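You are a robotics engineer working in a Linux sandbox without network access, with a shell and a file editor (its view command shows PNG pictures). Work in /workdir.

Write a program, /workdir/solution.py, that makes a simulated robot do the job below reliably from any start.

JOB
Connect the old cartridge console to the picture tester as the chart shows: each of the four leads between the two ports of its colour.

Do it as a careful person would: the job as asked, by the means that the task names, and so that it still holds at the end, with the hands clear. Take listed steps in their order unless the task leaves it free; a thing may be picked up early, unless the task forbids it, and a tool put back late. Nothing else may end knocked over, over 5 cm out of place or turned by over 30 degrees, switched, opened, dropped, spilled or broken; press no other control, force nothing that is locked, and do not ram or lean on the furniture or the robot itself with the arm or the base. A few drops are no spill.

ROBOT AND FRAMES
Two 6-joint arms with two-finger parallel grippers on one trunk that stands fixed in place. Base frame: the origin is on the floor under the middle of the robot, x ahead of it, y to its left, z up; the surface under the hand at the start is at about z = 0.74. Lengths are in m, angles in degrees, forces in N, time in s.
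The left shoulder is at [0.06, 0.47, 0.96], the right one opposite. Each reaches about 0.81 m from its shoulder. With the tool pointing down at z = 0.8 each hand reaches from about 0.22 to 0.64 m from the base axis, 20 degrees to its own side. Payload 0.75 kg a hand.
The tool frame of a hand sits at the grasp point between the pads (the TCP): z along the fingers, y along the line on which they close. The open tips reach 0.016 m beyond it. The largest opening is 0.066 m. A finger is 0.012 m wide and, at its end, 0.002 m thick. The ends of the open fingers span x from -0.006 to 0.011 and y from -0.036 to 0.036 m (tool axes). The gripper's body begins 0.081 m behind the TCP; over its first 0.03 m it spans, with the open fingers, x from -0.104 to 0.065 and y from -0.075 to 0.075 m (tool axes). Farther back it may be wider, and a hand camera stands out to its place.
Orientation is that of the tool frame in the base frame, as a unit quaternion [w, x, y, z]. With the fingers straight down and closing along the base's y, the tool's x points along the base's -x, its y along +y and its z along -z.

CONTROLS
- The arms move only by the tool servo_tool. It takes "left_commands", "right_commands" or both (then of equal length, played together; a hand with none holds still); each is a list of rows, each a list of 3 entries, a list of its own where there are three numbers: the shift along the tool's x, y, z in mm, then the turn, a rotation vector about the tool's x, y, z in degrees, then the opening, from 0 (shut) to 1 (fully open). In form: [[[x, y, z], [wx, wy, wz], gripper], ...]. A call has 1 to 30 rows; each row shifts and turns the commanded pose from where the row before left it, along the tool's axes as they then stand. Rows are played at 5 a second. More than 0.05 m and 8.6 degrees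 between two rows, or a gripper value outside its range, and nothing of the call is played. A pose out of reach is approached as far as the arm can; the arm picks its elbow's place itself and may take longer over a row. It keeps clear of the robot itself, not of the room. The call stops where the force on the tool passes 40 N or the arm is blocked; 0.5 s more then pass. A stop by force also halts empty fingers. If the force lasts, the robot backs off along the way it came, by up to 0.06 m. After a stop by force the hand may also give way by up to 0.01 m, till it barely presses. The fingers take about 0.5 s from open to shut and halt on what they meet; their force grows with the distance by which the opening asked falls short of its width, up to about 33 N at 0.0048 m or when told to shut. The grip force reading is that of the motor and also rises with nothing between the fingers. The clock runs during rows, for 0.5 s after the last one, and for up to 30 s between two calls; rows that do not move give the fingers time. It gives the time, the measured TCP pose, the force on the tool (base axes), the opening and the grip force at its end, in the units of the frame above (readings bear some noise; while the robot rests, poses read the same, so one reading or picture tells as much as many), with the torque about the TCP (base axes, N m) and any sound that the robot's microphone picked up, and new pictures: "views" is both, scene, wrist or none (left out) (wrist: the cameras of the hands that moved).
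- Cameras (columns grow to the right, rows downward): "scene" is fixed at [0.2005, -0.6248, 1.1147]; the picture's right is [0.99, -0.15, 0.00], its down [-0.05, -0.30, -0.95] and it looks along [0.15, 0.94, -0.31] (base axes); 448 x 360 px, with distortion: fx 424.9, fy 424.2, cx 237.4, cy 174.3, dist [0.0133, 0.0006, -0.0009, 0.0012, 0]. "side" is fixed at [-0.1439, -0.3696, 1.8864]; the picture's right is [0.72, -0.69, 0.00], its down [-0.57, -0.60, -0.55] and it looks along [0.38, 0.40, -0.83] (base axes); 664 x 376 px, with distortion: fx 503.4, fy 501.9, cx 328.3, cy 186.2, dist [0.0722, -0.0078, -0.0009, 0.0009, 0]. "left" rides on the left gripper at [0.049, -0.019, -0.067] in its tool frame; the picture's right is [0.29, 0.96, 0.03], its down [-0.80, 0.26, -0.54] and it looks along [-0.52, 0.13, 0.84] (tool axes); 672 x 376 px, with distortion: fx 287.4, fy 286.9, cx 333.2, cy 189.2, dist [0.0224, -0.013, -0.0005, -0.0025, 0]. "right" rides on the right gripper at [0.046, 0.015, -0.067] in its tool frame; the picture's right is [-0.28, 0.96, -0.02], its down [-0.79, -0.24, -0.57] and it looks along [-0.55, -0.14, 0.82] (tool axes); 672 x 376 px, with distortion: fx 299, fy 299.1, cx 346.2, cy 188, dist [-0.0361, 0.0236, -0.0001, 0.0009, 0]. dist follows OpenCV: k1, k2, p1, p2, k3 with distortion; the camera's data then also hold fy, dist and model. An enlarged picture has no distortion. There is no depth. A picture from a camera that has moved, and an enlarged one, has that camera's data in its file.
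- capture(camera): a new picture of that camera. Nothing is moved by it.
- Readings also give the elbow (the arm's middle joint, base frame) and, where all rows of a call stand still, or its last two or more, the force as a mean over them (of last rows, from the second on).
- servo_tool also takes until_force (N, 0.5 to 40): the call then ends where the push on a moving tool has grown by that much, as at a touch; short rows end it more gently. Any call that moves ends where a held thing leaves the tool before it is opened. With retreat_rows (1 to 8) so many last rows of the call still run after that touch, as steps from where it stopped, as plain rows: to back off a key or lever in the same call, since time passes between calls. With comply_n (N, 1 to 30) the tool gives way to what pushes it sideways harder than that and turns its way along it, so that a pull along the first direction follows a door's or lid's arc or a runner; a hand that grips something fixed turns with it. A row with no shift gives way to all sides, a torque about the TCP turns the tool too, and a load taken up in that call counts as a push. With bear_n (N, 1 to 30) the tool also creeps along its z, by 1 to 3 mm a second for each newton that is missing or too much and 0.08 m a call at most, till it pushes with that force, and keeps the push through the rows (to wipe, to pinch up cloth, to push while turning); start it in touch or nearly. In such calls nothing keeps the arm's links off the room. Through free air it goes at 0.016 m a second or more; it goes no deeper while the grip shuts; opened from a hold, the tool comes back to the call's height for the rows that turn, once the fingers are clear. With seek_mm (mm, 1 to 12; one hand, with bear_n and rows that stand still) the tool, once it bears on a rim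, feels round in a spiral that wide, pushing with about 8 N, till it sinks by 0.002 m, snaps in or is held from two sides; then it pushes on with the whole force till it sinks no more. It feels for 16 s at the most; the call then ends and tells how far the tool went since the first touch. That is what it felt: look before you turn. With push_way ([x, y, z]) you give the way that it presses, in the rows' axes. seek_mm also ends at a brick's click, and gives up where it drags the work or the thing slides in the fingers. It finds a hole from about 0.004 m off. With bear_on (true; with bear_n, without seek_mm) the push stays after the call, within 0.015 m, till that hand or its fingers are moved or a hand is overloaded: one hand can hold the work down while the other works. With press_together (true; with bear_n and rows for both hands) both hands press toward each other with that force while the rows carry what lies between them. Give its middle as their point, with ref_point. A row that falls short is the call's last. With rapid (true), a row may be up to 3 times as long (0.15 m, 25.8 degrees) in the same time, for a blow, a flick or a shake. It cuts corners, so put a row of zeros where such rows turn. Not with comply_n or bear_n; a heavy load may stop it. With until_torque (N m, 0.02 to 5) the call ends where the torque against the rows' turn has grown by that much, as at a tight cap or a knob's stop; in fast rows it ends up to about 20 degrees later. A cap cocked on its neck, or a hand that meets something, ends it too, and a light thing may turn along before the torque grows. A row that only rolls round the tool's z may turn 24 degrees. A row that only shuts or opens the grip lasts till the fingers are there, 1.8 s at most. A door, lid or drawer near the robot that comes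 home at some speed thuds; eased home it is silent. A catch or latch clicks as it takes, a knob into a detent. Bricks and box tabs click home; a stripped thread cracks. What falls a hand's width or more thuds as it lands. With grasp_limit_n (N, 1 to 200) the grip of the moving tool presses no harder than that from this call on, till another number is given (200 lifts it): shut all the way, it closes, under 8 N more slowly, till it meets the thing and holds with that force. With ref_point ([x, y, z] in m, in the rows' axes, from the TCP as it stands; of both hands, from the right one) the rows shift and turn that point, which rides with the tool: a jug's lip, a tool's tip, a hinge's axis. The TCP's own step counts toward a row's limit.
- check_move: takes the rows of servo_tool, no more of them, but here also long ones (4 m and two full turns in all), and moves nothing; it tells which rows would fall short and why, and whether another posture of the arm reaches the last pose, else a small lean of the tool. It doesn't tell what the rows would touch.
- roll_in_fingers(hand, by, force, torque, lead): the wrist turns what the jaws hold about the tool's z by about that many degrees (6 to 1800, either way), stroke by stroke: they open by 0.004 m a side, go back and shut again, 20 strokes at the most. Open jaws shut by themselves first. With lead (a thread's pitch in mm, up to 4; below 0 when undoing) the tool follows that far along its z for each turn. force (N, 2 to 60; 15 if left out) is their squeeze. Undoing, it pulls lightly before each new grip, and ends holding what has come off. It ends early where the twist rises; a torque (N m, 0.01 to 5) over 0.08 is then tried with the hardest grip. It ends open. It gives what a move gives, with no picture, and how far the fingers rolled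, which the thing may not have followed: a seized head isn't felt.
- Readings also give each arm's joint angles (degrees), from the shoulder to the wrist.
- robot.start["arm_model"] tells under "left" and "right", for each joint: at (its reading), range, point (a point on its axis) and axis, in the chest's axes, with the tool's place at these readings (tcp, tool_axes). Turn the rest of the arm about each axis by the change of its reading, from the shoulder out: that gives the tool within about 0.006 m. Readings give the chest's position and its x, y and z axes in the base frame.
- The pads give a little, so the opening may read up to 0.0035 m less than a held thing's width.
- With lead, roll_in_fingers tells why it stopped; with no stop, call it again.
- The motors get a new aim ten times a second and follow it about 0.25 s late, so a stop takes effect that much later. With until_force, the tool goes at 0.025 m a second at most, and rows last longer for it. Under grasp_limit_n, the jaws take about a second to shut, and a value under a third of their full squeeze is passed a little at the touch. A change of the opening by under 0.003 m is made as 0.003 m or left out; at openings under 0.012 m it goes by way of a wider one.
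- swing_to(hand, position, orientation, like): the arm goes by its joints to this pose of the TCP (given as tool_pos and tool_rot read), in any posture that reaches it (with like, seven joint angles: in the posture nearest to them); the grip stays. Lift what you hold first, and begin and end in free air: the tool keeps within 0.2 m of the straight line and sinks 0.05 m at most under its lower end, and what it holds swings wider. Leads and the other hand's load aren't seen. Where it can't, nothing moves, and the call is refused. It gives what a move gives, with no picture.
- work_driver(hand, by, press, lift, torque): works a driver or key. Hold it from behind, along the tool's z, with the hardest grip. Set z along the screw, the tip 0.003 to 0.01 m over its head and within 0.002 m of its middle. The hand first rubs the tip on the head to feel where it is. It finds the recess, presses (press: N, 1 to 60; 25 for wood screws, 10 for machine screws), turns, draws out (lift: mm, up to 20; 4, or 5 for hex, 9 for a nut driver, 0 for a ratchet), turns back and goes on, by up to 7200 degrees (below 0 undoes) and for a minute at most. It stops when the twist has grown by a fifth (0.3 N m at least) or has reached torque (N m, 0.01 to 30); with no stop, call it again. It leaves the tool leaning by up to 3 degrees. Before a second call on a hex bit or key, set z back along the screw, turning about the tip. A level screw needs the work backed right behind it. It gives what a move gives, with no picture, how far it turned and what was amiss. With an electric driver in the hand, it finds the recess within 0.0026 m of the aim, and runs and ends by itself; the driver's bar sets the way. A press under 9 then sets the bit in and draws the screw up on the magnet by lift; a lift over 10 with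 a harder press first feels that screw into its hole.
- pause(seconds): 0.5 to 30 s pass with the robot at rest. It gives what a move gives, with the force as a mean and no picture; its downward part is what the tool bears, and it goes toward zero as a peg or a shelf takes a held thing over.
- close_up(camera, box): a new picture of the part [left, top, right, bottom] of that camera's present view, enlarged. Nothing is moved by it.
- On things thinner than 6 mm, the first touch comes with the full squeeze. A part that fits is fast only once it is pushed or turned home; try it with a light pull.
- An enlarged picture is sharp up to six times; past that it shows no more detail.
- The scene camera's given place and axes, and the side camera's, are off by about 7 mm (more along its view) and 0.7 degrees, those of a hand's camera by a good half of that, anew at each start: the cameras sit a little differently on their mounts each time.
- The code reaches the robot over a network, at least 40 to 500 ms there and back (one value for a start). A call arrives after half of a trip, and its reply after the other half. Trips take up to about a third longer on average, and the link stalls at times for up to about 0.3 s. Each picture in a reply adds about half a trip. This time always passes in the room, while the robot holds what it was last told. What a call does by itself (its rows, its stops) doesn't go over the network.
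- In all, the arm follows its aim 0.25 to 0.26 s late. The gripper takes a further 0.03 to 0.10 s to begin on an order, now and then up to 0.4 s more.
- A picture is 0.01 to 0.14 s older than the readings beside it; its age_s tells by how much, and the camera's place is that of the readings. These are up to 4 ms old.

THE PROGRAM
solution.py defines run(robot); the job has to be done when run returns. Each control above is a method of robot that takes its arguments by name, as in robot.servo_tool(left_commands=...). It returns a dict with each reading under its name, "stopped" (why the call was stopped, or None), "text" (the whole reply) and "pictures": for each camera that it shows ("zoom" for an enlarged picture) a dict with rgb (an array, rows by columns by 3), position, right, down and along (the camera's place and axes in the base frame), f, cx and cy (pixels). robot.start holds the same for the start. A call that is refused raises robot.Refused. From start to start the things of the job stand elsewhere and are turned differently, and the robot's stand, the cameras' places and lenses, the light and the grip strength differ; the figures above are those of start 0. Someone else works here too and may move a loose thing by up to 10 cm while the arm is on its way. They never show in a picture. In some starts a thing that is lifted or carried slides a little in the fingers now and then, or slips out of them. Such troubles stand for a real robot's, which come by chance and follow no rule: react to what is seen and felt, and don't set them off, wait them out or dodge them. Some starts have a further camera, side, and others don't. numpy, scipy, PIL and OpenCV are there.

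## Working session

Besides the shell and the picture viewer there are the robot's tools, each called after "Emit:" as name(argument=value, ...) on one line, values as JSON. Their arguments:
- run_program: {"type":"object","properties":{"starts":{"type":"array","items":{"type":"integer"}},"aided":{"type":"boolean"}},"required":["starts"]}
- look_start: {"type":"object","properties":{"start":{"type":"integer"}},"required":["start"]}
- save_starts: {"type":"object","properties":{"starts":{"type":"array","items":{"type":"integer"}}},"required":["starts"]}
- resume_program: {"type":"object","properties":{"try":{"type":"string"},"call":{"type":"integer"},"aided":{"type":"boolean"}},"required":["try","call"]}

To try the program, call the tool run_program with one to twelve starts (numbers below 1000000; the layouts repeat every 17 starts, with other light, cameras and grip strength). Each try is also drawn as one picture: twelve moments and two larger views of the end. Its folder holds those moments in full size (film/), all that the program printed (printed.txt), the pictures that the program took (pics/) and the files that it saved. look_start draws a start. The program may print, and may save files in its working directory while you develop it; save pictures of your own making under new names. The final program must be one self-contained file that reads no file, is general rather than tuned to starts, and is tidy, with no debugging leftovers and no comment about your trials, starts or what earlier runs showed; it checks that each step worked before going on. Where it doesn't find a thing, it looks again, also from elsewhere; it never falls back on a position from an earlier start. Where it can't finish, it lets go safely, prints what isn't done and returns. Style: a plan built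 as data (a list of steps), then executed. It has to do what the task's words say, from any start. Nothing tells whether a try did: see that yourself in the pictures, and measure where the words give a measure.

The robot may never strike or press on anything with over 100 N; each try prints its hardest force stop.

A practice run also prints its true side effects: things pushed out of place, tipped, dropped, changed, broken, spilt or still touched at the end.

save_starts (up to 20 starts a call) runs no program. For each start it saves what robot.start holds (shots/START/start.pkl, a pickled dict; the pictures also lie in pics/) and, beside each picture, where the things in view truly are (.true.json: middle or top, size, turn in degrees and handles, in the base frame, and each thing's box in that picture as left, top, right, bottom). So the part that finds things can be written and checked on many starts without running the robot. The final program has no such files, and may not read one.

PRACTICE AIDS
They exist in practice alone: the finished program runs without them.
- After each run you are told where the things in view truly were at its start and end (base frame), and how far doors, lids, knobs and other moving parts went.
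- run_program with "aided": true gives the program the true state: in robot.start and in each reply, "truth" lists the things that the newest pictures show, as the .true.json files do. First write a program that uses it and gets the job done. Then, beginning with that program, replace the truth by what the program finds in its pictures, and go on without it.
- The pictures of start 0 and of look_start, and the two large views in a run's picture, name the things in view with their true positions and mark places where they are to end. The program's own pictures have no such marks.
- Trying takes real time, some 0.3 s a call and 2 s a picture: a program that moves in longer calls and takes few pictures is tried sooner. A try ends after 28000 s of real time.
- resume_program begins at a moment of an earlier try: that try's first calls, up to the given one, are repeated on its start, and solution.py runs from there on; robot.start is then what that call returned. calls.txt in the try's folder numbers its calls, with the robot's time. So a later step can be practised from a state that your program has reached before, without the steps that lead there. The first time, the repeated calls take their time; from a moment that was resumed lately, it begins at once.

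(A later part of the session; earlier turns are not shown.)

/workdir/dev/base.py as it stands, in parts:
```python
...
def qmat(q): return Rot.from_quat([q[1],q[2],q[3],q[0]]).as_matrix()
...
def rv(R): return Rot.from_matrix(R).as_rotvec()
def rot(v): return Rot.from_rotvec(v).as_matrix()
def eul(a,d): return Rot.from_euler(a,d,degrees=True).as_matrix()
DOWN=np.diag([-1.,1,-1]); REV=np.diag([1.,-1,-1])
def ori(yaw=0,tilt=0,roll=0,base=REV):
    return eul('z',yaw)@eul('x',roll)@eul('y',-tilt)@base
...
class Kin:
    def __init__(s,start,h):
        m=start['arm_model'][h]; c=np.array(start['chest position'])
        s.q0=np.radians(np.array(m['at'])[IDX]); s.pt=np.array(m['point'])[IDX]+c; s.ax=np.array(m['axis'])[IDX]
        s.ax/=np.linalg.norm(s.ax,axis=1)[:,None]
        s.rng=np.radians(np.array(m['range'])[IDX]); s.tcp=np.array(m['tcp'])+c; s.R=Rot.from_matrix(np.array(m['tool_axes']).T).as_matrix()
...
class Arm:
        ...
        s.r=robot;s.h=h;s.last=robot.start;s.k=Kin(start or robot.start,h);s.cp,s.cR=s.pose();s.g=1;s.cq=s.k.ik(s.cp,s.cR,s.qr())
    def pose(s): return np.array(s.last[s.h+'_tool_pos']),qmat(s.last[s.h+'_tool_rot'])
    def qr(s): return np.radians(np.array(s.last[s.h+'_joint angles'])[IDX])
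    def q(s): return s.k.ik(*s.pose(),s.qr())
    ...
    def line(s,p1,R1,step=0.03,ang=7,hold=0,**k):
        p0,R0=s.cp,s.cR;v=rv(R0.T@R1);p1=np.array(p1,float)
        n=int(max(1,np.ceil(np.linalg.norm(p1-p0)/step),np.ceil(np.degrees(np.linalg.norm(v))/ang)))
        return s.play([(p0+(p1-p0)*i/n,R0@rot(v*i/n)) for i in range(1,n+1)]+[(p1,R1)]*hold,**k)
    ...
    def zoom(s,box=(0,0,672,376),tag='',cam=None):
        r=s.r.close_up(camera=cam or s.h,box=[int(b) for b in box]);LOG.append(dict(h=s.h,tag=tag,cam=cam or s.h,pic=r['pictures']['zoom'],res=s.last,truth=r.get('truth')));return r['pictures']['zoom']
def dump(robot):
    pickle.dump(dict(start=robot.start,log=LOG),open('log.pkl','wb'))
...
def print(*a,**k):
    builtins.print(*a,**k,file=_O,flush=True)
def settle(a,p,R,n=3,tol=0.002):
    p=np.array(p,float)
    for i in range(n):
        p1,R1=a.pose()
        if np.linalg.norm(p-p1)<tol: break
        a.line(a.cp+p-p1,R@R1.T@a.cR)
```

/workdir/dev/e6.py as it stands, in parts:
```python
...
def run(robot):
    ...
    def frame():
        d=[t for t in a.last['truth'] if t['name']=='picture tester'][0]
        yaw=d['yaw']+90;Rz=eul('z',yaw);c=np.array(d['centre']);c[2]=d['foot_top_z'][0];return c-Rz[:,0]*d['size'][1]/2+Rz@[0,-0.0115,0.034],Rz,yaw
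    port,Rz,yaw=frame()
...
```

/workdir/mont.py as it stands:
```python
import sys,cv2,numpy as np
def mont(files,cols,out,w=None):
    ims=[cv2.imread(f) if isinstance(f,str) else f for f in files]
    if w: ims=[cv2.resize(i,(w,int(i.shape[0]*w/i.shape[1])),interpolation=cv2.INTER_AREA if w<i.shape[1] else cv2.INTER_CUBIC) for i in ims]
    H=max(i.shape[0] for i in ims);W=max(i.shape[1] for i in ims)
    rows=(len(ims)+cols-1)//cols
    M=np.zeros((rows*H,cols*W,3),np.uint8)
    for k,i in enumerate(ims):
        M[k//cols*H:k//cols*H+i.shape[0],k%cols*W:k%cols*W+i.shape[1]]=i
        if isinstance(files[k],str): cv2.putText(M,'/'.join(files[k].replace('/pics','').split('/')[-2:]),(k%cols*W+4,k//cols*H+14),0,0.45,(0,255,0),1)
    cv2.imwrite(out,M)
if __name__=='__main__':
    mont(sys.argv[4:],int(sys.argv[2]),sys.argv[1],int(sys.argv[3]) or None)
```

View /workdir/v/a.png

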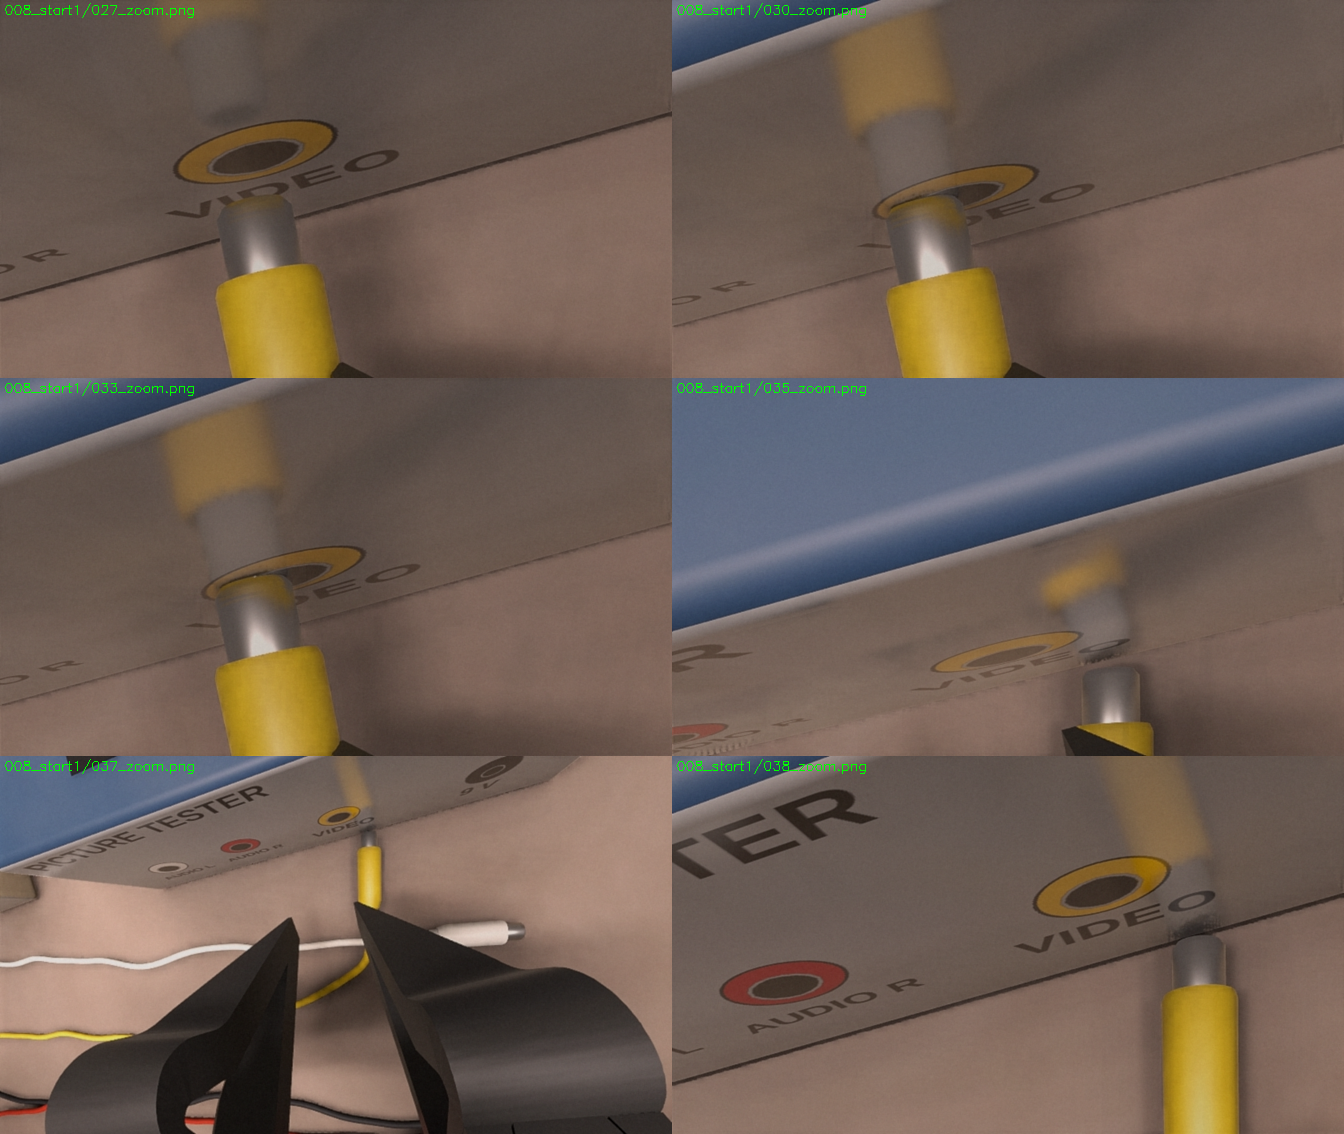

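```bash
cd /workdir; cat > dev/vis.py <<'E'
from collections import namedtuple
from scipy.ndimage import map_coordinates
MM=1e-3
Pose=namedtuple('Pose','p R')
def unit(v): return v/np.linalg.norm(v,axis=-1,keepdims=True)
CHANNEL={'red':(1,-1,0),'yellow':(.5,.5,-1),'white':(.1,.3,.6),'black':(-.4,-.4,-.2)}
PORTS={'tester':{'white':68,'red':28,'yellow':-12,'black':-72},'console':{'black':72,'yellow':12,'white':-28,'red':-68}}
G=dict(ro=8.5,ri=5.05,rb=8.9,body=5.8,barrel=8.5,barrel_black=9.7)
class Picture:
    def __init__(s,d):
        s.rgb=d['rgb'].astype(np.float32);s.f=d['f'];s.c=np.array([d['cx'],d['cy']])
        s.pose=Pose(np.array(d['position']),Rot.from_matrix(np.c_[d['right'],d['down'],d['along']]).as_matrix());s.cache={}
        s.size=np.array(s.rgb.shape[1::-1])
    def project(s,P): return P[...,:2]/np.maximum(P[...,2:],1e-3)*s.f+s.c
    def inside(s,xy,m=3): return ((xy>m)&(xy<s.size-1-m)).all(-1)
    def slopes(s,colour,sigma):
        if (colour,sigma) not in s.cache:
            v=cv2.GaussianBlur(s.rgb@np.float32(CHANNEL[colour]),(0,0),sigma)
            g=np.stack(np.gradient(v)[::-1]);m=np.hypot(*g);floor=3*np.median(m)
            s.cache[colour,sigma]=g/floor,g/np.hypot(m,floor)
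        return s.cache[colour,sigma]
def hidden(P,a,b,r):
    ray=unit(P)[:,None];S=np.linspace(a,b,24)[None]
    return np.linalg.norm(np.cross(ray,S),axis=-1).min(1)<r
def face_edges(ports,G=G):
    t=np.linspace(0,2*np.pi,48,endpoint=False);o=np.c_[0*t,np.cos(t),np.sin(t)];tg=np.c_[0*t,-np.sin(t),np.cos(t)]
    def edges(pose):
        out=[];O=o@pose.R.T;T=tg@pose.R.T
        for c,u in ports.items():
            m=pose.p+pose.R[:,1]*u*MM
            if c=='black': out.append((c,m+O*G['rb']*MM,T,O))
            else: out.append((c,np.r_[m+O*G['ro']*MM,m+O[::2]*G['ri']*MM],np.r_[T,T[::2]],np.r_[O,-O[::2]]))
        return out
    return edges
def plug_edges(colour,length,G=G):
    s=np.linspace(1.5,length,20)[:,None]*MM;t=np.radians(np.linspace(-60,60,17))[:,None]
    def edges(pose):
        x=pose.R[:,0];v=-pose.p+x*(pose.p@x);d=np.linalg.norm(v);v=v/d;w=np.cross(x,v);r=G['body']*MM
        P=[];T=[];O=[]
        for sg in(1,-1):
            o=sg*w*np.sqrt(1-(r/d)**2)+v*r/d
            P.append(pose.p-s*x+r*o);T.append(0*s+x);O.append(0*s+o)
        P.append(pose.p+(r-0.4*MM)*(np.cos(t)*v+np.sin(t)*w));T.append(np.cos(t)*w-np.sin(t)*v);O.append(0*t+x)
        return [(colour,np.vstack(P),np.vstack(T),np.vstack(O))]
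    return edges
def outline(pic,P,T,O):
    xy=pic.project(P);t=unit(pic.project(P+T*1e-4)-xy);n=np.c_[t[:,1],-t[:,0]]
    return xy,n*np.sign(np.sum(n*(pic.project(P+O*1e-4)-xy),1))[:,None]
def score_map(pic,colour,xy,n,reach,sigma):
    pad=2*reach+2;U=np.pad(pic.slopes(colour,sigma)[1],((0,0),(pad,pad),(pad,pad)));S=np.zeros((2*reach+1,)*2,np.float32)
    ok=pic.inside(xy,-reach)
    for (x,y),(a,b) in zip(np.rint(xy[ok]).astype(int)+pad-reach,n[ok]):
        w=U[:,y:y+2*reach+1,x:x+2*reach+1];S-=a*w[0]+b*w[1]
    return S
def search(pic,edges,poses,reach,sigma=2,blocks=()):
    best=(-1e9,None)
    for pose in poses:
        S=0;N=0;Z=[]
        for c,P,T,O in edges(pose):
            xy,n=outline(pic,P,T,O);S=S+score_map(pic,c,xy,n,reach,sigma);N+=len(xy);Z.append(P[:,2])
        y,x=np.unravel_index(S.argmax(),S.shape)
        if S[y,x]/N>best[0]: best=S[y,x]/N,Pose(pose.p+np.array([x-reach,y-reach,0])*np.concatenate(Z).mean()/pic.f,pose.R)
    return best
def moved(pose,x): return Pose(pose.p+x[:3],cv2.Rodrigues(np.array(x[3:6]))[0]@pose.R)
def find_edges(pic,colour,xy,n,reach,sigma):
    s=np.arange(-reach-.5,reach+.51,.5);q=xy[:,None]+s[None,:,None]*n[:,None];g=pic.slopes(colour,sigma)[0]
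    gx,gy=(cv2.remap(k,q[...,0].astype(np.float32),q[...,1].astype(np.float32),cv2.INTER_CUBIC) for k in g)
    v=-(gx*n[:,:1]+gy*n[:,1:]);pk=(v[:,1:-1]>=v[:,:-2])&(v[:,1:-1]>v[:,2:])&(v>0.85*np.hypot(gx,gy))[:,1:-1]
    sc=v[:,1:-1]*pk*np.exp(-.5*(s[1:-1]/reach)**2);j=sc.argmax(1)+1;i=np.arange(len(v))
    a,b,c=v[i,j-1],v[i,j],v[i,j+1];off=s[j]+.25*(a-c)/np.minimum(a-2*b+c,-1e-6)
    w=np.clip(b-.6,0,1)*(sc.max(1)>0)*pic.inside(xy)
    return xy+np.where(w>0,off,0)[:,None]*n,w
def refine(pic,edges,pose,prior,sd,blocks=(),steps=((6,2),(4,1.5),(2.5,1),(2,1))):
    for reach,sigma in steps:
        Q=[];N=[];W=[];V=[]
        for c,P,T,O in edges(pose):
            xy,n=outline(pic,P,T,O);q,w=find_edges(pic,c,xy,n,reach,sigma);v=pic.inside(xy)
            for b in blocks: v&=~hidden(P,*b(pose))
            Q.append(q);N.append(n);W.append(w*v);V.append(v)
        Q,N,W,V=map(np.concatenate,(Q,N,W,V))
        def res(p): return np.r_[np.sum((pic.project(np.vstack([e[1] for e in edges(p)]))-Q)*N,1),np.r_[p.p-prior.p,rv(p.R@prior.R.T)]/sd]
        for it in range(4):
            r=res(pose);J=np.array([(res(moved(pose,d))-r)/1e-6 for d in np.eye(6)*1e-6]).T
            w=np.r_[W/(1+(r[:-6]/(reach/(1+it)))**2)**2,np.ones(6)];H=J.T@(J*w[:,None])
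            pose=moved(pose,-np.linalg.solve(H,J.T@(r*w)))
    r=res(pose)[:-6];good=(W>0.3)&(abs(r)<1)
    return pose,dict(frac=good.sum()/max(1,V.sum()),n=good.sum(),rms=np.sqrt(np.mean(r[good]**2)) if good.any() else 9,Q=Q,N=N,good=good,V=V,cov=np.linalg.inv(H))
def draw(pic,items):
    im=cv2.cvtColor(pic.rgb.astype(np.uint8),cv2.COLOR_RGB2BGR)
    for edges,pose,info in items:
        xy=pic.project(np.vstack([e[1] for e in edges(pose)]))
        for (x,y),g,v in zip(xy,info['good'],info['V']):
            if v: cv2.circle(im,(int(x*16),int(y*16)),12,(0,255,0) if g else (255,0,255),-1,cv2.LINE_AA,4)
    return im
def rel(a,b): return Pose(a.R.T@(b.p-a.p),a.R.T@b.R)
def comp(a,b): return Pose(a.p+a.R@b.p,a.R@b.R)
def variants(pose,pivot,scales,turns):
    ax=unit(pivot);return [Pose(pivot*k+rot(ax*np.radians(t))@(pose.p-pivot),rot(ax*np.radians(t))@pose.R) for k in scales for t in turns]
def fit_face(pic,dev,guess,blocks=(),wide=True,sdr=0.1):
    ed=face_edges(PORTS[dev]);z=guess.p[2]
    if wide: sc,p=search(pic,ed,variants(guess,guess.p,np.arange(.82,1.2,.03),np.arange(-6,6.1,1.5)),int(0.025*pic.f/z),2)
    else: sc,p=search(pic,ed,[guess],int(0.003*pic.f/z),2)
    p,i=refine(pic,ed,p,guess,np.r_[.03,.03,.03,sdr,sdr,sdr],blocks);i['score']=sc;return ed,p,i
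def fit_plug(pic,col,guess,length,wide=True):
    ed=plug_edges(col,length);z=guess.p[2]
    if wide: sc,p=search(pic,ed,variants(guess,guess.p,np.arange(.88,1.13,.04),np.arange(-6,6.1,3)),int(0.012*pic.f/z),2)
    else: sc,p=search(pic,ed,[guess],int(0.002*pic.f/z),2)
    p,i=refine(pic,ed,p,guess,np.r_[.03,.03,.03,.1,.1,.1]);i['score']=sc;return ed,p,i
def true_face(truth,dev):
    d=[t for t in truth if dev in t['name']][0];R=eul('z',d['yaw']+90);c=np.array(d['centre']);c[2]=d['foot_top_z'][0]+0.0335
    return Pose(c-R[:,0]*d['size'][1]/2,R)
def tool(res,h): return Pose(np.array(res[h+'_tool_pos']),qmat(res[h+'_tool_rot']))
def held_nominal(tilt):
    R=ori(0,tilt).T;return Pose(np.array([.002,0,.01])+R[:,0]*.014,R)
E
cat > an3.py <<'E'
exec(open('dev/base.py').read());exec(open('dev/vis.py').read());from mont import mont;import time
ims=[]
for run in('006_start1','008_start1'):
  D=pickle.load(open(f'runs/{run}/log.pkl','rb'));fw=None;pl=None
  for e in D['log']:
    if 'pic' in e and e['tag'] in('pre','push'):
        t0=time.time();pic=Picture(e['pic']);h=e['h']
        b=fit_plug(pic,'yellow',pl or rel(pic.pose,comp(tool(e['res'],h),held_nominal(35))),8,pl is None);pl=b[1]
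        blocks=[lambda p:(pl.p+pl.R[:,0]*.005,pl.p-pl.R[:,0]*.02,.005)]
        a=fit_face(pic,'tester',rel(pic.pose,fw or true_face(e['truth'],'tester')),blocks,fw is None);fw=comp(pic.pose,a[1])
        r=rel(a[1],b[1]);print(run,e['tag'],int(pic.f),(r.p*1000).round(2),np.degrees(r.R[1:,0]).round(1),'face',(fw.p*1000).round(1),np.degrees(rv(fw.R)).round(1),'plug',(pl.p*1000).round(1),[(round(float(k[2]['score']),2),round(float(k[2]['frac']),2),round(float(k[2]['rms']),2)) for k in(a,b)],round(time.time()-t0,2))
        ims.append(draw(pic,[a,b]))
mont(ims[:4]+ims[-4:-2],3,'v/a.png')
E
python3 an3.py
```

```text
006_start1 pre 283 [-38.84 -14.35  -8.77] [-2.1 -4.9] face [479.7 -67.3 791.7] [-6.4 -5.9  3.5] plug [  1.3 -22.6 101.8] [(0.6, 0.52, 0.46), (0.98, 0.89, 0.24)] 0.99
006_start1 pre 283 [-13.24  -8.41 -12.17] [-0.  -1.1] face [482.3 -69.1 789.7] [-6.2 -3.4  4.2] plug [  1.3 -22.9 102.8] [(0.29, 0.49, 0.48), (0.98, 0.91, 0.22)] 0.1
006_start1 pre 923 [-16.52 -10.46   1.93] [-0.9  1. ] face [485.6 -68.7 779. ] [-5.8 -2.1  4.6] plug [  1.4 -22.1  99.2] [(0.23, 0.59, 0.1), (0.84, 0.91, 0.12)] 0.1
006_start1 push 923 [-8.48 -9.92  1.52] [-1.2  0.9] face [485.6 -69.2 778.5] [-5.8 -2.   4.6] plug [  1.4 -22.1  99.2] [(0.22, 0.59, 0.16), (0.81, 0.91, 0.12)] 0.1
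006_start1 push 923 [-8.79 -8.87 -0.12] [-3.5  7.3] face [485.7 -68.8 778.3] [-5.8 -1.9  4.6] plug [  1.4 -21.2  97.1] [(0.23, 0.6, 0.2), (0.7, 0.95, 0.16)] 0.1
006_start1 push 923 [-8.74 -2.14 -4.15] [-3.  11.5] face [486.  -68.5 779. ] [-5.8 -1.7  4.7] plug [  1.4 -20.4  95.9] [(0.26, 0.43, 0.2), (0.66, 0.97, 0.11)] 0.1
008_start1 pre 283 [-34.41 -16.64  -9.42] [-3.  -5.4] face [479.6 -67.4 791.5] [-6.4 -6.   3.6] plug [  0.5 -27.1 100.8] [(0.6, 0.49, 0.41), (1.0, 1.0, 0.08)] 1.05
008_start1 pre 283 [-10.11  -8.77 -10.91] [ 0.6 -1.3] face [482.2 -69.  790.1] [-6.4 -3.8  4. ] plug [  0.4 -27.4 101.7] [(0.31, 0.51, 0.47), (1.0, 1.0, 0.09)] 0.09
008_start1 pre 923 [-13.59 -11.11   2.77] [-0.6  1.3] face [485.8 -68.4 778.9] [-6.4 -2.2  4.6] plug [  0.5 -26.7  98.8] [(0.22, 0.62, 0.2), (1.0, 1.0, 0.11)] 0.09
008_start1 push 923 [-8.73 -9.02  3.72] [-1.4  4.4] face [485.7 -69.3 778.6] [-6.5 -2.   4.6] plug [  0.4 -26.   97. ] [(0.21, 0.53, 0.15), (1.0, 1.0, 0.11)] 0.09
008_start1 push 923 [-8.63 -9.21  4.43] [-1.5  3.4] face [485.9 -69.2 778.2] [-6.5 -2.   4.4] plug [  0.5 -26.1  97.4] [(0.2, 0.48, 0.14), (1.0, 1.0, 0.1)] 0.09
```

View /workdir/v/a.png

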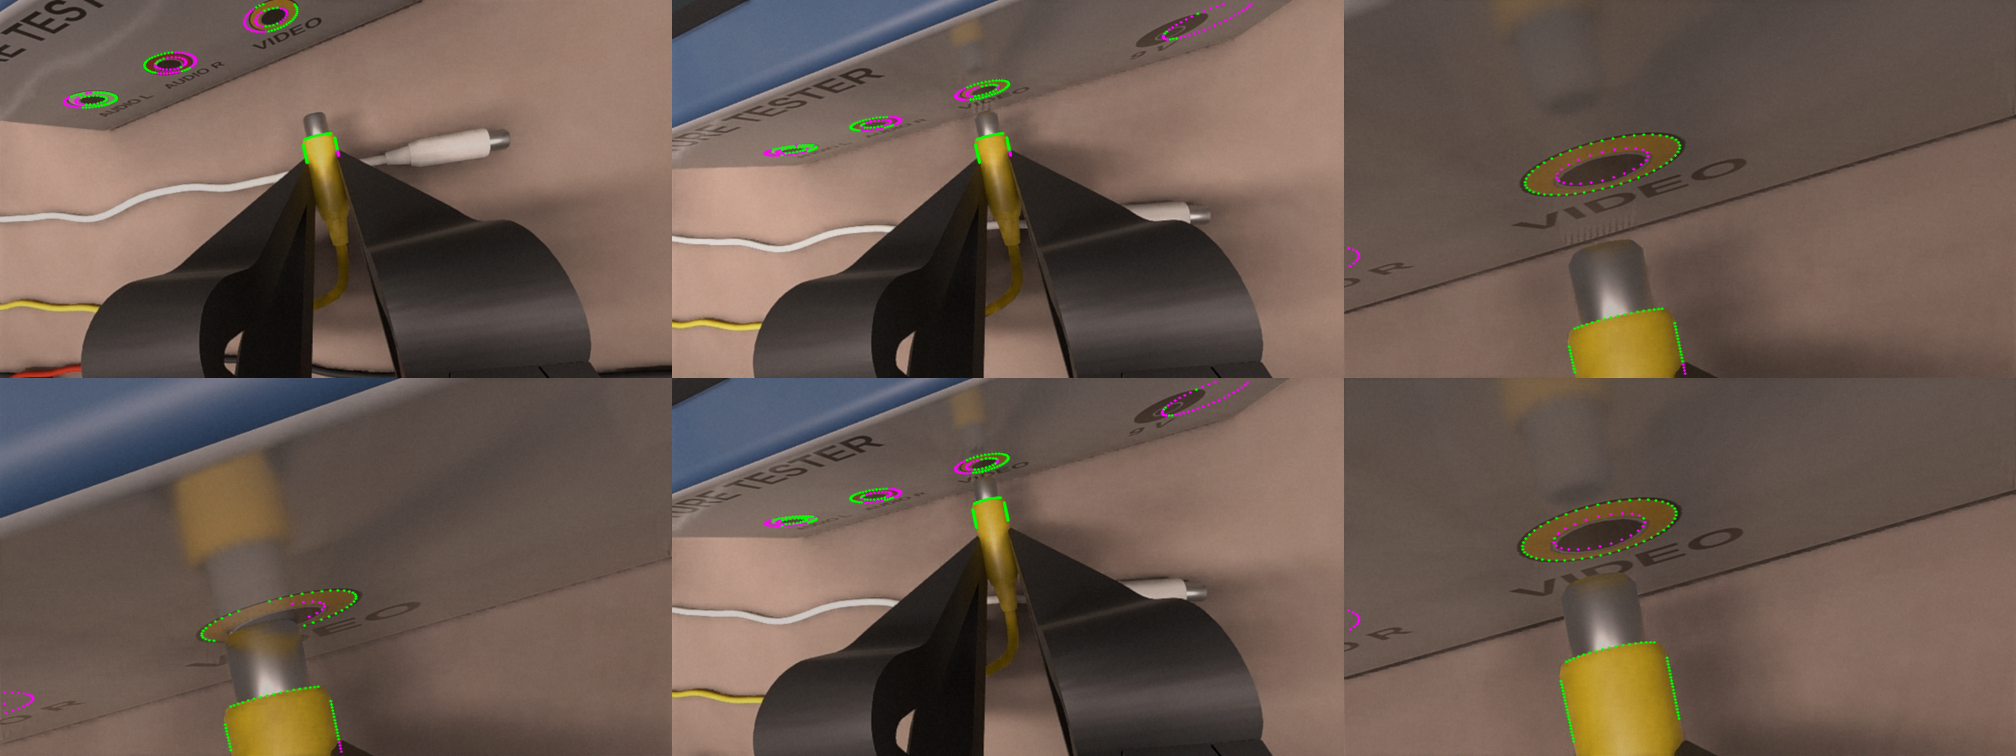

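```bash
cd /workdir; cat > an4.py <<'E'
exec(open('dev/base.py').read());exec(open('dev/vis.py').read());from mont import mont
from scipy.optimize import least_squares
import sys
def ringpts(pic,c,pose):
    # pose: ring centre; free ellipse
    ed=face_edges({c:0});sc,p=search(pic,ed,variants(pose,pose.p,np.arange(.8,1.25,.03),[0]),int(0.012*pic.f/pose.p[2]),1.5)
    if sc<0.55: return None
    _,P,T,O=ed(p)[0];xy,n=outline(pic,P,T,O);out=[]
    for sl,sg in((slice(0,48),1),(slice(48,None),-1))[:1+(c!='black')]:
        x=xy[sl]
        for it in range(4):
            (cx,cy),(A,B),an=cv2.fitEllipse(x.astype(np.float32));t=np.linspace(0,6.283,60);M=eul('z',an)[:2,:2]
            e=np.c_[A/2*np.cos(t),B/2*np.sin(t)]@M.T+[cx,cy];nn=sg*unit(np.c_[B*np.cos(t),A*np.sin(t)])@M.T
            q,w=find_edges(pic,c,e,nn,4 if it<2 else 2,0.8);x=q[w>.5]
            if len(x)<30:return None
        if np.linalg.norm(q-e,axis=1)[w>.5].std()>0.25 or len(x)<50:return None
        out.append(x)
    return out
def calib(es,dev):
    obs=[];poses=[];cols=list(PORTS[dev]);keys={}
    for e in es:
        pic=Picture(e['pic']);key=tuple(np.round(pic.pose.p,3))
        if key not in keys:
            keys[key]=len(poses);poses.append(fit_face(pic,dev,rel(pic.pose,true_face(e['truth'],dev)))[1])
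        k=keys[key];p=poses[k]
        for i,c in enumerate(cols):
            m=Pose(p.p+p.R[:,1]*PORTS[dev][c]*MM,p.R)
            if not pic.inside(pic.project(m.p)):continue
            o=ringpts(pic,c,m)
            if o: obs+=[(pic,k,i,j,x) for j,x in enumerate(o)]
    def res(x):
        u=x[:4];r=x[4:12].reshape(4,2);o=[(u[[0,3]]-[PORTS[dev][cols[0]],PORTS[dev][cols[3]]])*100,x[12:]*.1]
        for pic,k,i,j,xy in obs:
            p=moved(poses[k],x[12+6*k:18+6*k]);ray=np.c_[(xy-pic.c)/pic.f,np.ones(len(xy))]@p.R;t=-p.R.T@p.p
            f=(t+ray*(-t[0]/ray[:,:1]))-[0,u[i]*MM,0];f=unit(f)*r[i,j]*MM+[0,u[i]*MM,0]
            o.append((pic.project(f@p.R.T+p.p)-xy).ravel())
        return np.concatenate(o)
    r=least_squares(res,np.r_[list(PORTS[dev].values()),[8.5,5]*4,np.zeros(6*len(poses))],x_scale='jac',loss='soft_l1',f_scale=.3,max_nfev=60)
    print(dev,cols,r.x[:4].round(2),'ro',r.x[4:12:2].round(2),'ri',r.x[5:12:2].round(2),'rms',r.fun.std().round(2),np.bincount([o[2] for o in obs]))
for run in sys.argv[1:]:
    D=pickle.load(open(f'{run}/log.pkl','rb'));print(run,[t['size'] for t in D['start']['truth'] if 'tester' in t['name']])
    for h,dev in(('right','tester'),('left','console')):
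        es=[e for e in D['log'] if 'pic' in e and e['h']==h and e['tag'] in('face',)+(('pre',) if 'start1' in run[-6:] else ())]
        if es: calib(es,dev)
E
python3 an4.py runs/005_start0 runs/008_start1
cat > dev/e7.py <<'E'
def run(robot):
  try:
    a=Arm(robot,'right');l=Arm(robot,'left')
    T=robot.start['truth']
    l.line([0.36,0.45,1.05],DOWN)
    for arm,dev,sg in((a,'tester',-1),(l,'console',1)):
        F=true_face(T,dev);yaw=np.degrees(rv(F.R)[2])
        for off,t in(([-0.07,0,0.09],40),([-0.05,0,0.07],45)):
            p=F.p+F.R@off;R=ori(yaw,t,0,DOWN);arm.line(p,R);settle(arm,p,R,1);pic=Picture(arm.zoom(tag='face'))
            f=fit_face(pic,dev,rel(pic.pose,F))[1]
            for u in (-35,35):
                x,y=pic.project(f.p+f.R[:,1]*u*MM);y=max(y,63);arm.zoom((x-112,y-63,x+112,y+63),tag='face')
        arm.line([0.36,F.p[1]+sg*0.05,0.92],ori(0,0,0,DOWN))
        if arm is a:
          for R in (ori(0,0,0,DOWN),ori(90*sg,0)):
            arm.line([0.36,F.p[1],0.88],R)
            for cam in('scene',):
                pic=Picture(robot.start['pictures'][cam]);P=rel(pic.pose,Pose(arm.pose()[0]+[0,0,.1],R)).p;x,y=pic.project(P);w=0.17*pic.f/P[2]
                arm.zoom(np.clip([x-w,y-w*.8,x+w,y+w*.8],0,[448,360,448,360]),cam=cam,tag='shape')
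            arm.g=0.35
        arm.line([0.33,F.p[1]+sg*0.1,0.93],ori(90*sg,30))
        for g in (1,0.35,0):
            arm.g=g;arm.line(arm.cp,arm.cR);arm.zoom(tag=f'tips{g}')
        arm.zoom((224,80,448,206),tag='tipz')
        arm.line([0.36,sg*0.45,1.0],ori(90*sg,0))
  finally: dump(robot)
E
cat dev/base.py dev/vis.py dev/e7.py > solution.py
```

```text
runs/005_start0 [[0.215, 0.103, 0.083]]
tester ['white', 'red', 'yellow', 'black'] [ 68.    29.11 -15.66 -72.  ] ro [8.18 8.33 8.29 8.61] ri [  4.57   5.24   5.24 789.28] rms 0.17 [6 8 8 1]
console ['black', 'yellow', 'white', 'red'] [ 72.    12.1  -27.96 -68.  ] ro [8.98 8.48 8.21 8.5 ] ri [247.54   5.37   4.83   5.35] rms 0.21 [1 8 2 6]
runs/008_start1 [[0.216, 0.103, 0.084]]
tester ['white', 'red', 'yellow', 'black'] [ 68.    29.37 -15.36 -72.  ] ro [8.05 8.29 8.29 8.76] ri [    4.59     5.02     5.1  -2789.37] rms 1.2 [2 4 4 1]
```

Emit:
run_program(starts=[9,15,8], aided=true)

```text
start 9: the program ran to its end; ended at 42 s after 45 calls; force stops 0; side effects: none; picture: runs/009_start9/film.png
truly, at the start (base frame, m): red lead middle [0.222, -0.048, 0.733]; red plug middle [0.254, 0.234, 0.736], turned -6.0 degrees; red plug middle [0.19, -0.33, 0.736], turned -7.0 degrees; black lead middle [0.275, -0.036, 0.733]; black plug middle [0.302, 0.247, 0.736], turned -5.0 degrees; black plug middle [0.248, -0.319, 0.736], turned -6.0 degrees; yellow lead middle [0.307, -0.032, 0.733]; yellow plug middle [0.334, 0.25, 0.736], turned -5.0 degrees; yellow plug middle [0.282, -0.315, 0.736], turned -5.0 degrees; white lead middle [0.368, -0.094, 0.733]; white plug middle [0.386, 0.189, 0.736], turned -4.0 degrees; white plug middle [0.351, -0.377, 0.736], turned -4.0 degrees; picture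 tester middle [0.434, -0.165, 0.773], turned -95.0 degrees; old cartridge console middle [0.467, 0.111, 0.777], turned -95.0 degrees; wiring chart middle [0.643, -0.063, 0.867], turned -95.0 degrees
truly, at the end (base frame, m): red lead middle [0.222, -0.048, 0.733]; red plug middle [0.254, 0.234, 0.736], turned -6.0 degrees; red plug middle [0.19, -0.33, 0.736], turned -7.0 degrees; black lead middle [0.275, -0.036, 0.733]; black plug middle [0.302, 0.247, 0.736], turned -5.0 degrees; black plug middle [0.248, -0.319, 0.736], turned -6.0 degrees; yellow lead middle [0.307, -0.032, 0.733]; yellow plug middle [0.334, 0.25, 0.736], turned -5.0 degrees; yellow plug middle [0.282, -0.315, 0.736], turned -5.0 degrees; white lead middle [0.368, -0.094, 0.733]; white plug middle [0.386, 0.189, 0.736], turned -4.0 degrees; white plug middle [0.351, -0.377, 0.736], turned -4.0 degrees; picture tester middle [0.434, -0.165, 0.773], turned -95.0 degrees; light switch rocker middle [0.696, -0.51, 1.183], turned to 7.0 degrees (shut -7.0, open 7.0); old cartridge console middle [0.467, 0.111, 0.777], turned -95.0 degrees
truly, parts that move: light switch rocker turns from -7 (shut) to 7 (open) degrees: 7 at the start, 7 to 7 on the way, 7 at the end

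start 15: the program ran to its end; ended at 41 s after 45 calls; force stops 0; side effects: none; picture: runs/009_start15/film.png
truly, at the start (base frame, m): red lead middle [0.273, 0.042, 0.736]; red plug middle [0.273, 0.325, 0.739], turned 0.0 degrees; red plug middle [0.272, -0.241, 0.739], turned 0.0 degrees; black lead middle [0.316, 0.024, 0.736]; black plug middle [0.308, 0.308, 0.739], turned 2.0 degrees; black plug middle [0.325, -0.26, 0.739], turned 2.0 degrees; yellow lead middle [0.355, 0.037, 0.736]; yellow plug middle [0.349, 0.32, 0.739], turned 1.0 degrees; yellow plug middle [0.361, -0.246, 0.739], turned 1.0 degrees; white lead middle [0.422, 0.042, 0.736]; white plug middle [0.391, 0.323, 0.739], turned 6.0 degrees; white plug middle [0.453, -0.24, 0.739], turned 6.0 degrees; picture tester middle [0.497, -0.067, 0.775], turned -86.0 degrees; old cartridge console middle [0.486, 0.211, 0.779], turned -100.0 degrees; wiring chart middle [0.699, 0.057, 0.861], turned -87.0 degrees
truly, at the end (base frame, m): red lead middle [0.273, 0.042, 0.736]; red plug middle [0.273, 0.325, 0.739], turned 0.0 degrees; red plug middle [0.272, -0.241, 0.739], turned 0.0 degrees; black lead middle [0.316, 0.024, 0.736]; black plug middle [0.308, 0.308, 0.739], turned 2.0 degrees; black plug middle [0.325, -0.26, 0.739], turned 2.0 degrees; yellow lead middle [0.355, 0.037, 0.736]; yellow plug middle [0.349, 0.32, 0.739], turned 1.0 degrees; yellow plug middle [0.361, -0.246, 0.739], turned 1.0 degrees; white lead middle [0.422, 0.042, 0.736]; white plug middle [0.391, 0.323, 0.739], turned 6.0 degrees; white plug middle [0.453, -0.24, 0.739], turned 6.0 degrees; old cartridge console middle [0.486, 0.211, 0.779], turned -100.0 degrees

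start 8: the program ran to its end; ended at 53 s after 45 calls; force stops 0; side effects: none; picture: runs/009_start8/film.png
truly, at the start (base frame, m): red lead middle [0.294, 0.077, 0.737]; red plug middle [0.31, 0.359, 0.74], turned -3.0 degrees; red plug middle [0.277, -0.206, 0.74], turned -3.0 degrees; black lead middle [0.321, 0.141, 0.737]; black plug middle [0.321, 0.425, 0.74], turned 0.0 degrees; black plug middle [0.321, -0.142, 0.74], turned 0.0 degrees; yellow lead middle [0.396, 0.175, 0.737]; yellow plug middle [0.431, 0.456, 0.74], turned -7.0 degrees; yellow plug middle [0.36, -0.105, 0.74], turned -7.0 degrees; white lead middle [0.404, 0.079, 0.738]; white plug middle [0.398, 0.361, 0.74], turned 1.0 degrees; white plug middle [0.408, -0.204, 0.74], turned 1.0 degrees; picture tester middle [0.514, -0.037, 0.774], turned -99.0 degrees; old cartridge console middle [0.518, 0.225, 0.778], turned -101.0 degrees; wiring chart middle [0.712, 0.101, 0.866], turned -91.0 degrees
truly, at the end (base frame, m): red lead middle [0.294, 0.077, 0.737]; red plug middle [0.31, 0.359, 0.74], turned -3.0 degrees; red plug middle [0.277, -0.206, 0.74], turned -3.0 degrees; black lead middle [0.321, 0.141, 0.737]; black plug middle [0.321, 0.425, 0.74], turned 0.0 degrees; black plug middle [0.321, -0.142, 0.74], turned 0.0 degrees; yellow lead middle [0.396, 0.175, 0.737]; yellow plug middle [0.431, 0.456, 0.74], turned -7.0 degrees; yellow plug middle [0.36, -0.105, 0.74], turned -7.0 degrees; white lead middle [0.404, 0.079, 0.738]; white plug middle [0.398, 0.361, 0.74], turned 1.0 degrees; white plug middle [0.408, -0.204, 0.74], turned 1.0 degrees; old cartridge console middle [0.518, 0.225, 0.778], turned -101.0 degrees
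```

```bash
cd /workdir; python3 an4.py $(ls -d runs/* | tail -3); cat runs/009*/out.txt | cut -c1-200; f=(runs/009_start9/pics/*zoom.png); g=(runs/009_start15/pics/*zoom.png); python3 mont.py v/a.png 2 896 ${f[@]:6:2} ${g[@]:6:2};  python3 mont.py v/b.png 3 0 ${f[@]:8:1} ${f[@]:10:2} ${g[@]:8:1} ${g[@]:10:2}
```

```text
runs/009_start15 [[0.211, 0.101, 0.082]]
tester ['white', 'red', 'yellow', 'black'] [ 68.    29.14 -15.62 -72.  ] ro [8.21 8.31 8.28 8.81] ri [   4.61    5.22    5.23 9903.58] rms 0.29 [ 6  8 10  4]
console ['black', 'yellow', 'white', 'red'] [ 72.  12. -28. -68.] ro [9.05 8.49 8.5  8.5 ] ri [5.   5.37 5.   5.  ] rms 0.31 [4 6]
runs/009_start8 [[0.206, 0.099, 0.08]]
tester ['white', 'red', 'yellow', 'black'] [ 68.    29.08 -15.68 -72.  ] ro [8.27 8.33 8.29 8.76] ri [  4.54   5.24   5.23 -87.31] rms 0.3 [ 8  8 10  4]
console ['black', 'yellow', 'white', 'red'] [ 72.    12.11 -27.96 -68.  ] ro [9.   8.51 8.49 8.52] ri [-27.37   5.39   4.66   5.39] rms 0.27 [ 4 12 12  8]
runs/009_start9 [[0.218, 0.104, 0.084]]
tester ['white', 'red', 'yellow', 'black'] [ 68.    29.11 -15.66 -72.  ] ro [8.25 8.3  8.25 8.8 ] ri [  4.57   5.22   5.23 414.33] rms 0.35 [4 8 8 4]
console ['black', 'yellow', 'white', 'red'] [ 72.    12.1  -27.96 -68.  ] ro [9.01 8.5  8.5  8.53] ri [63.29  5.4   4.66  5.39] rms 0.3 [ 4 10  8  4]
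```

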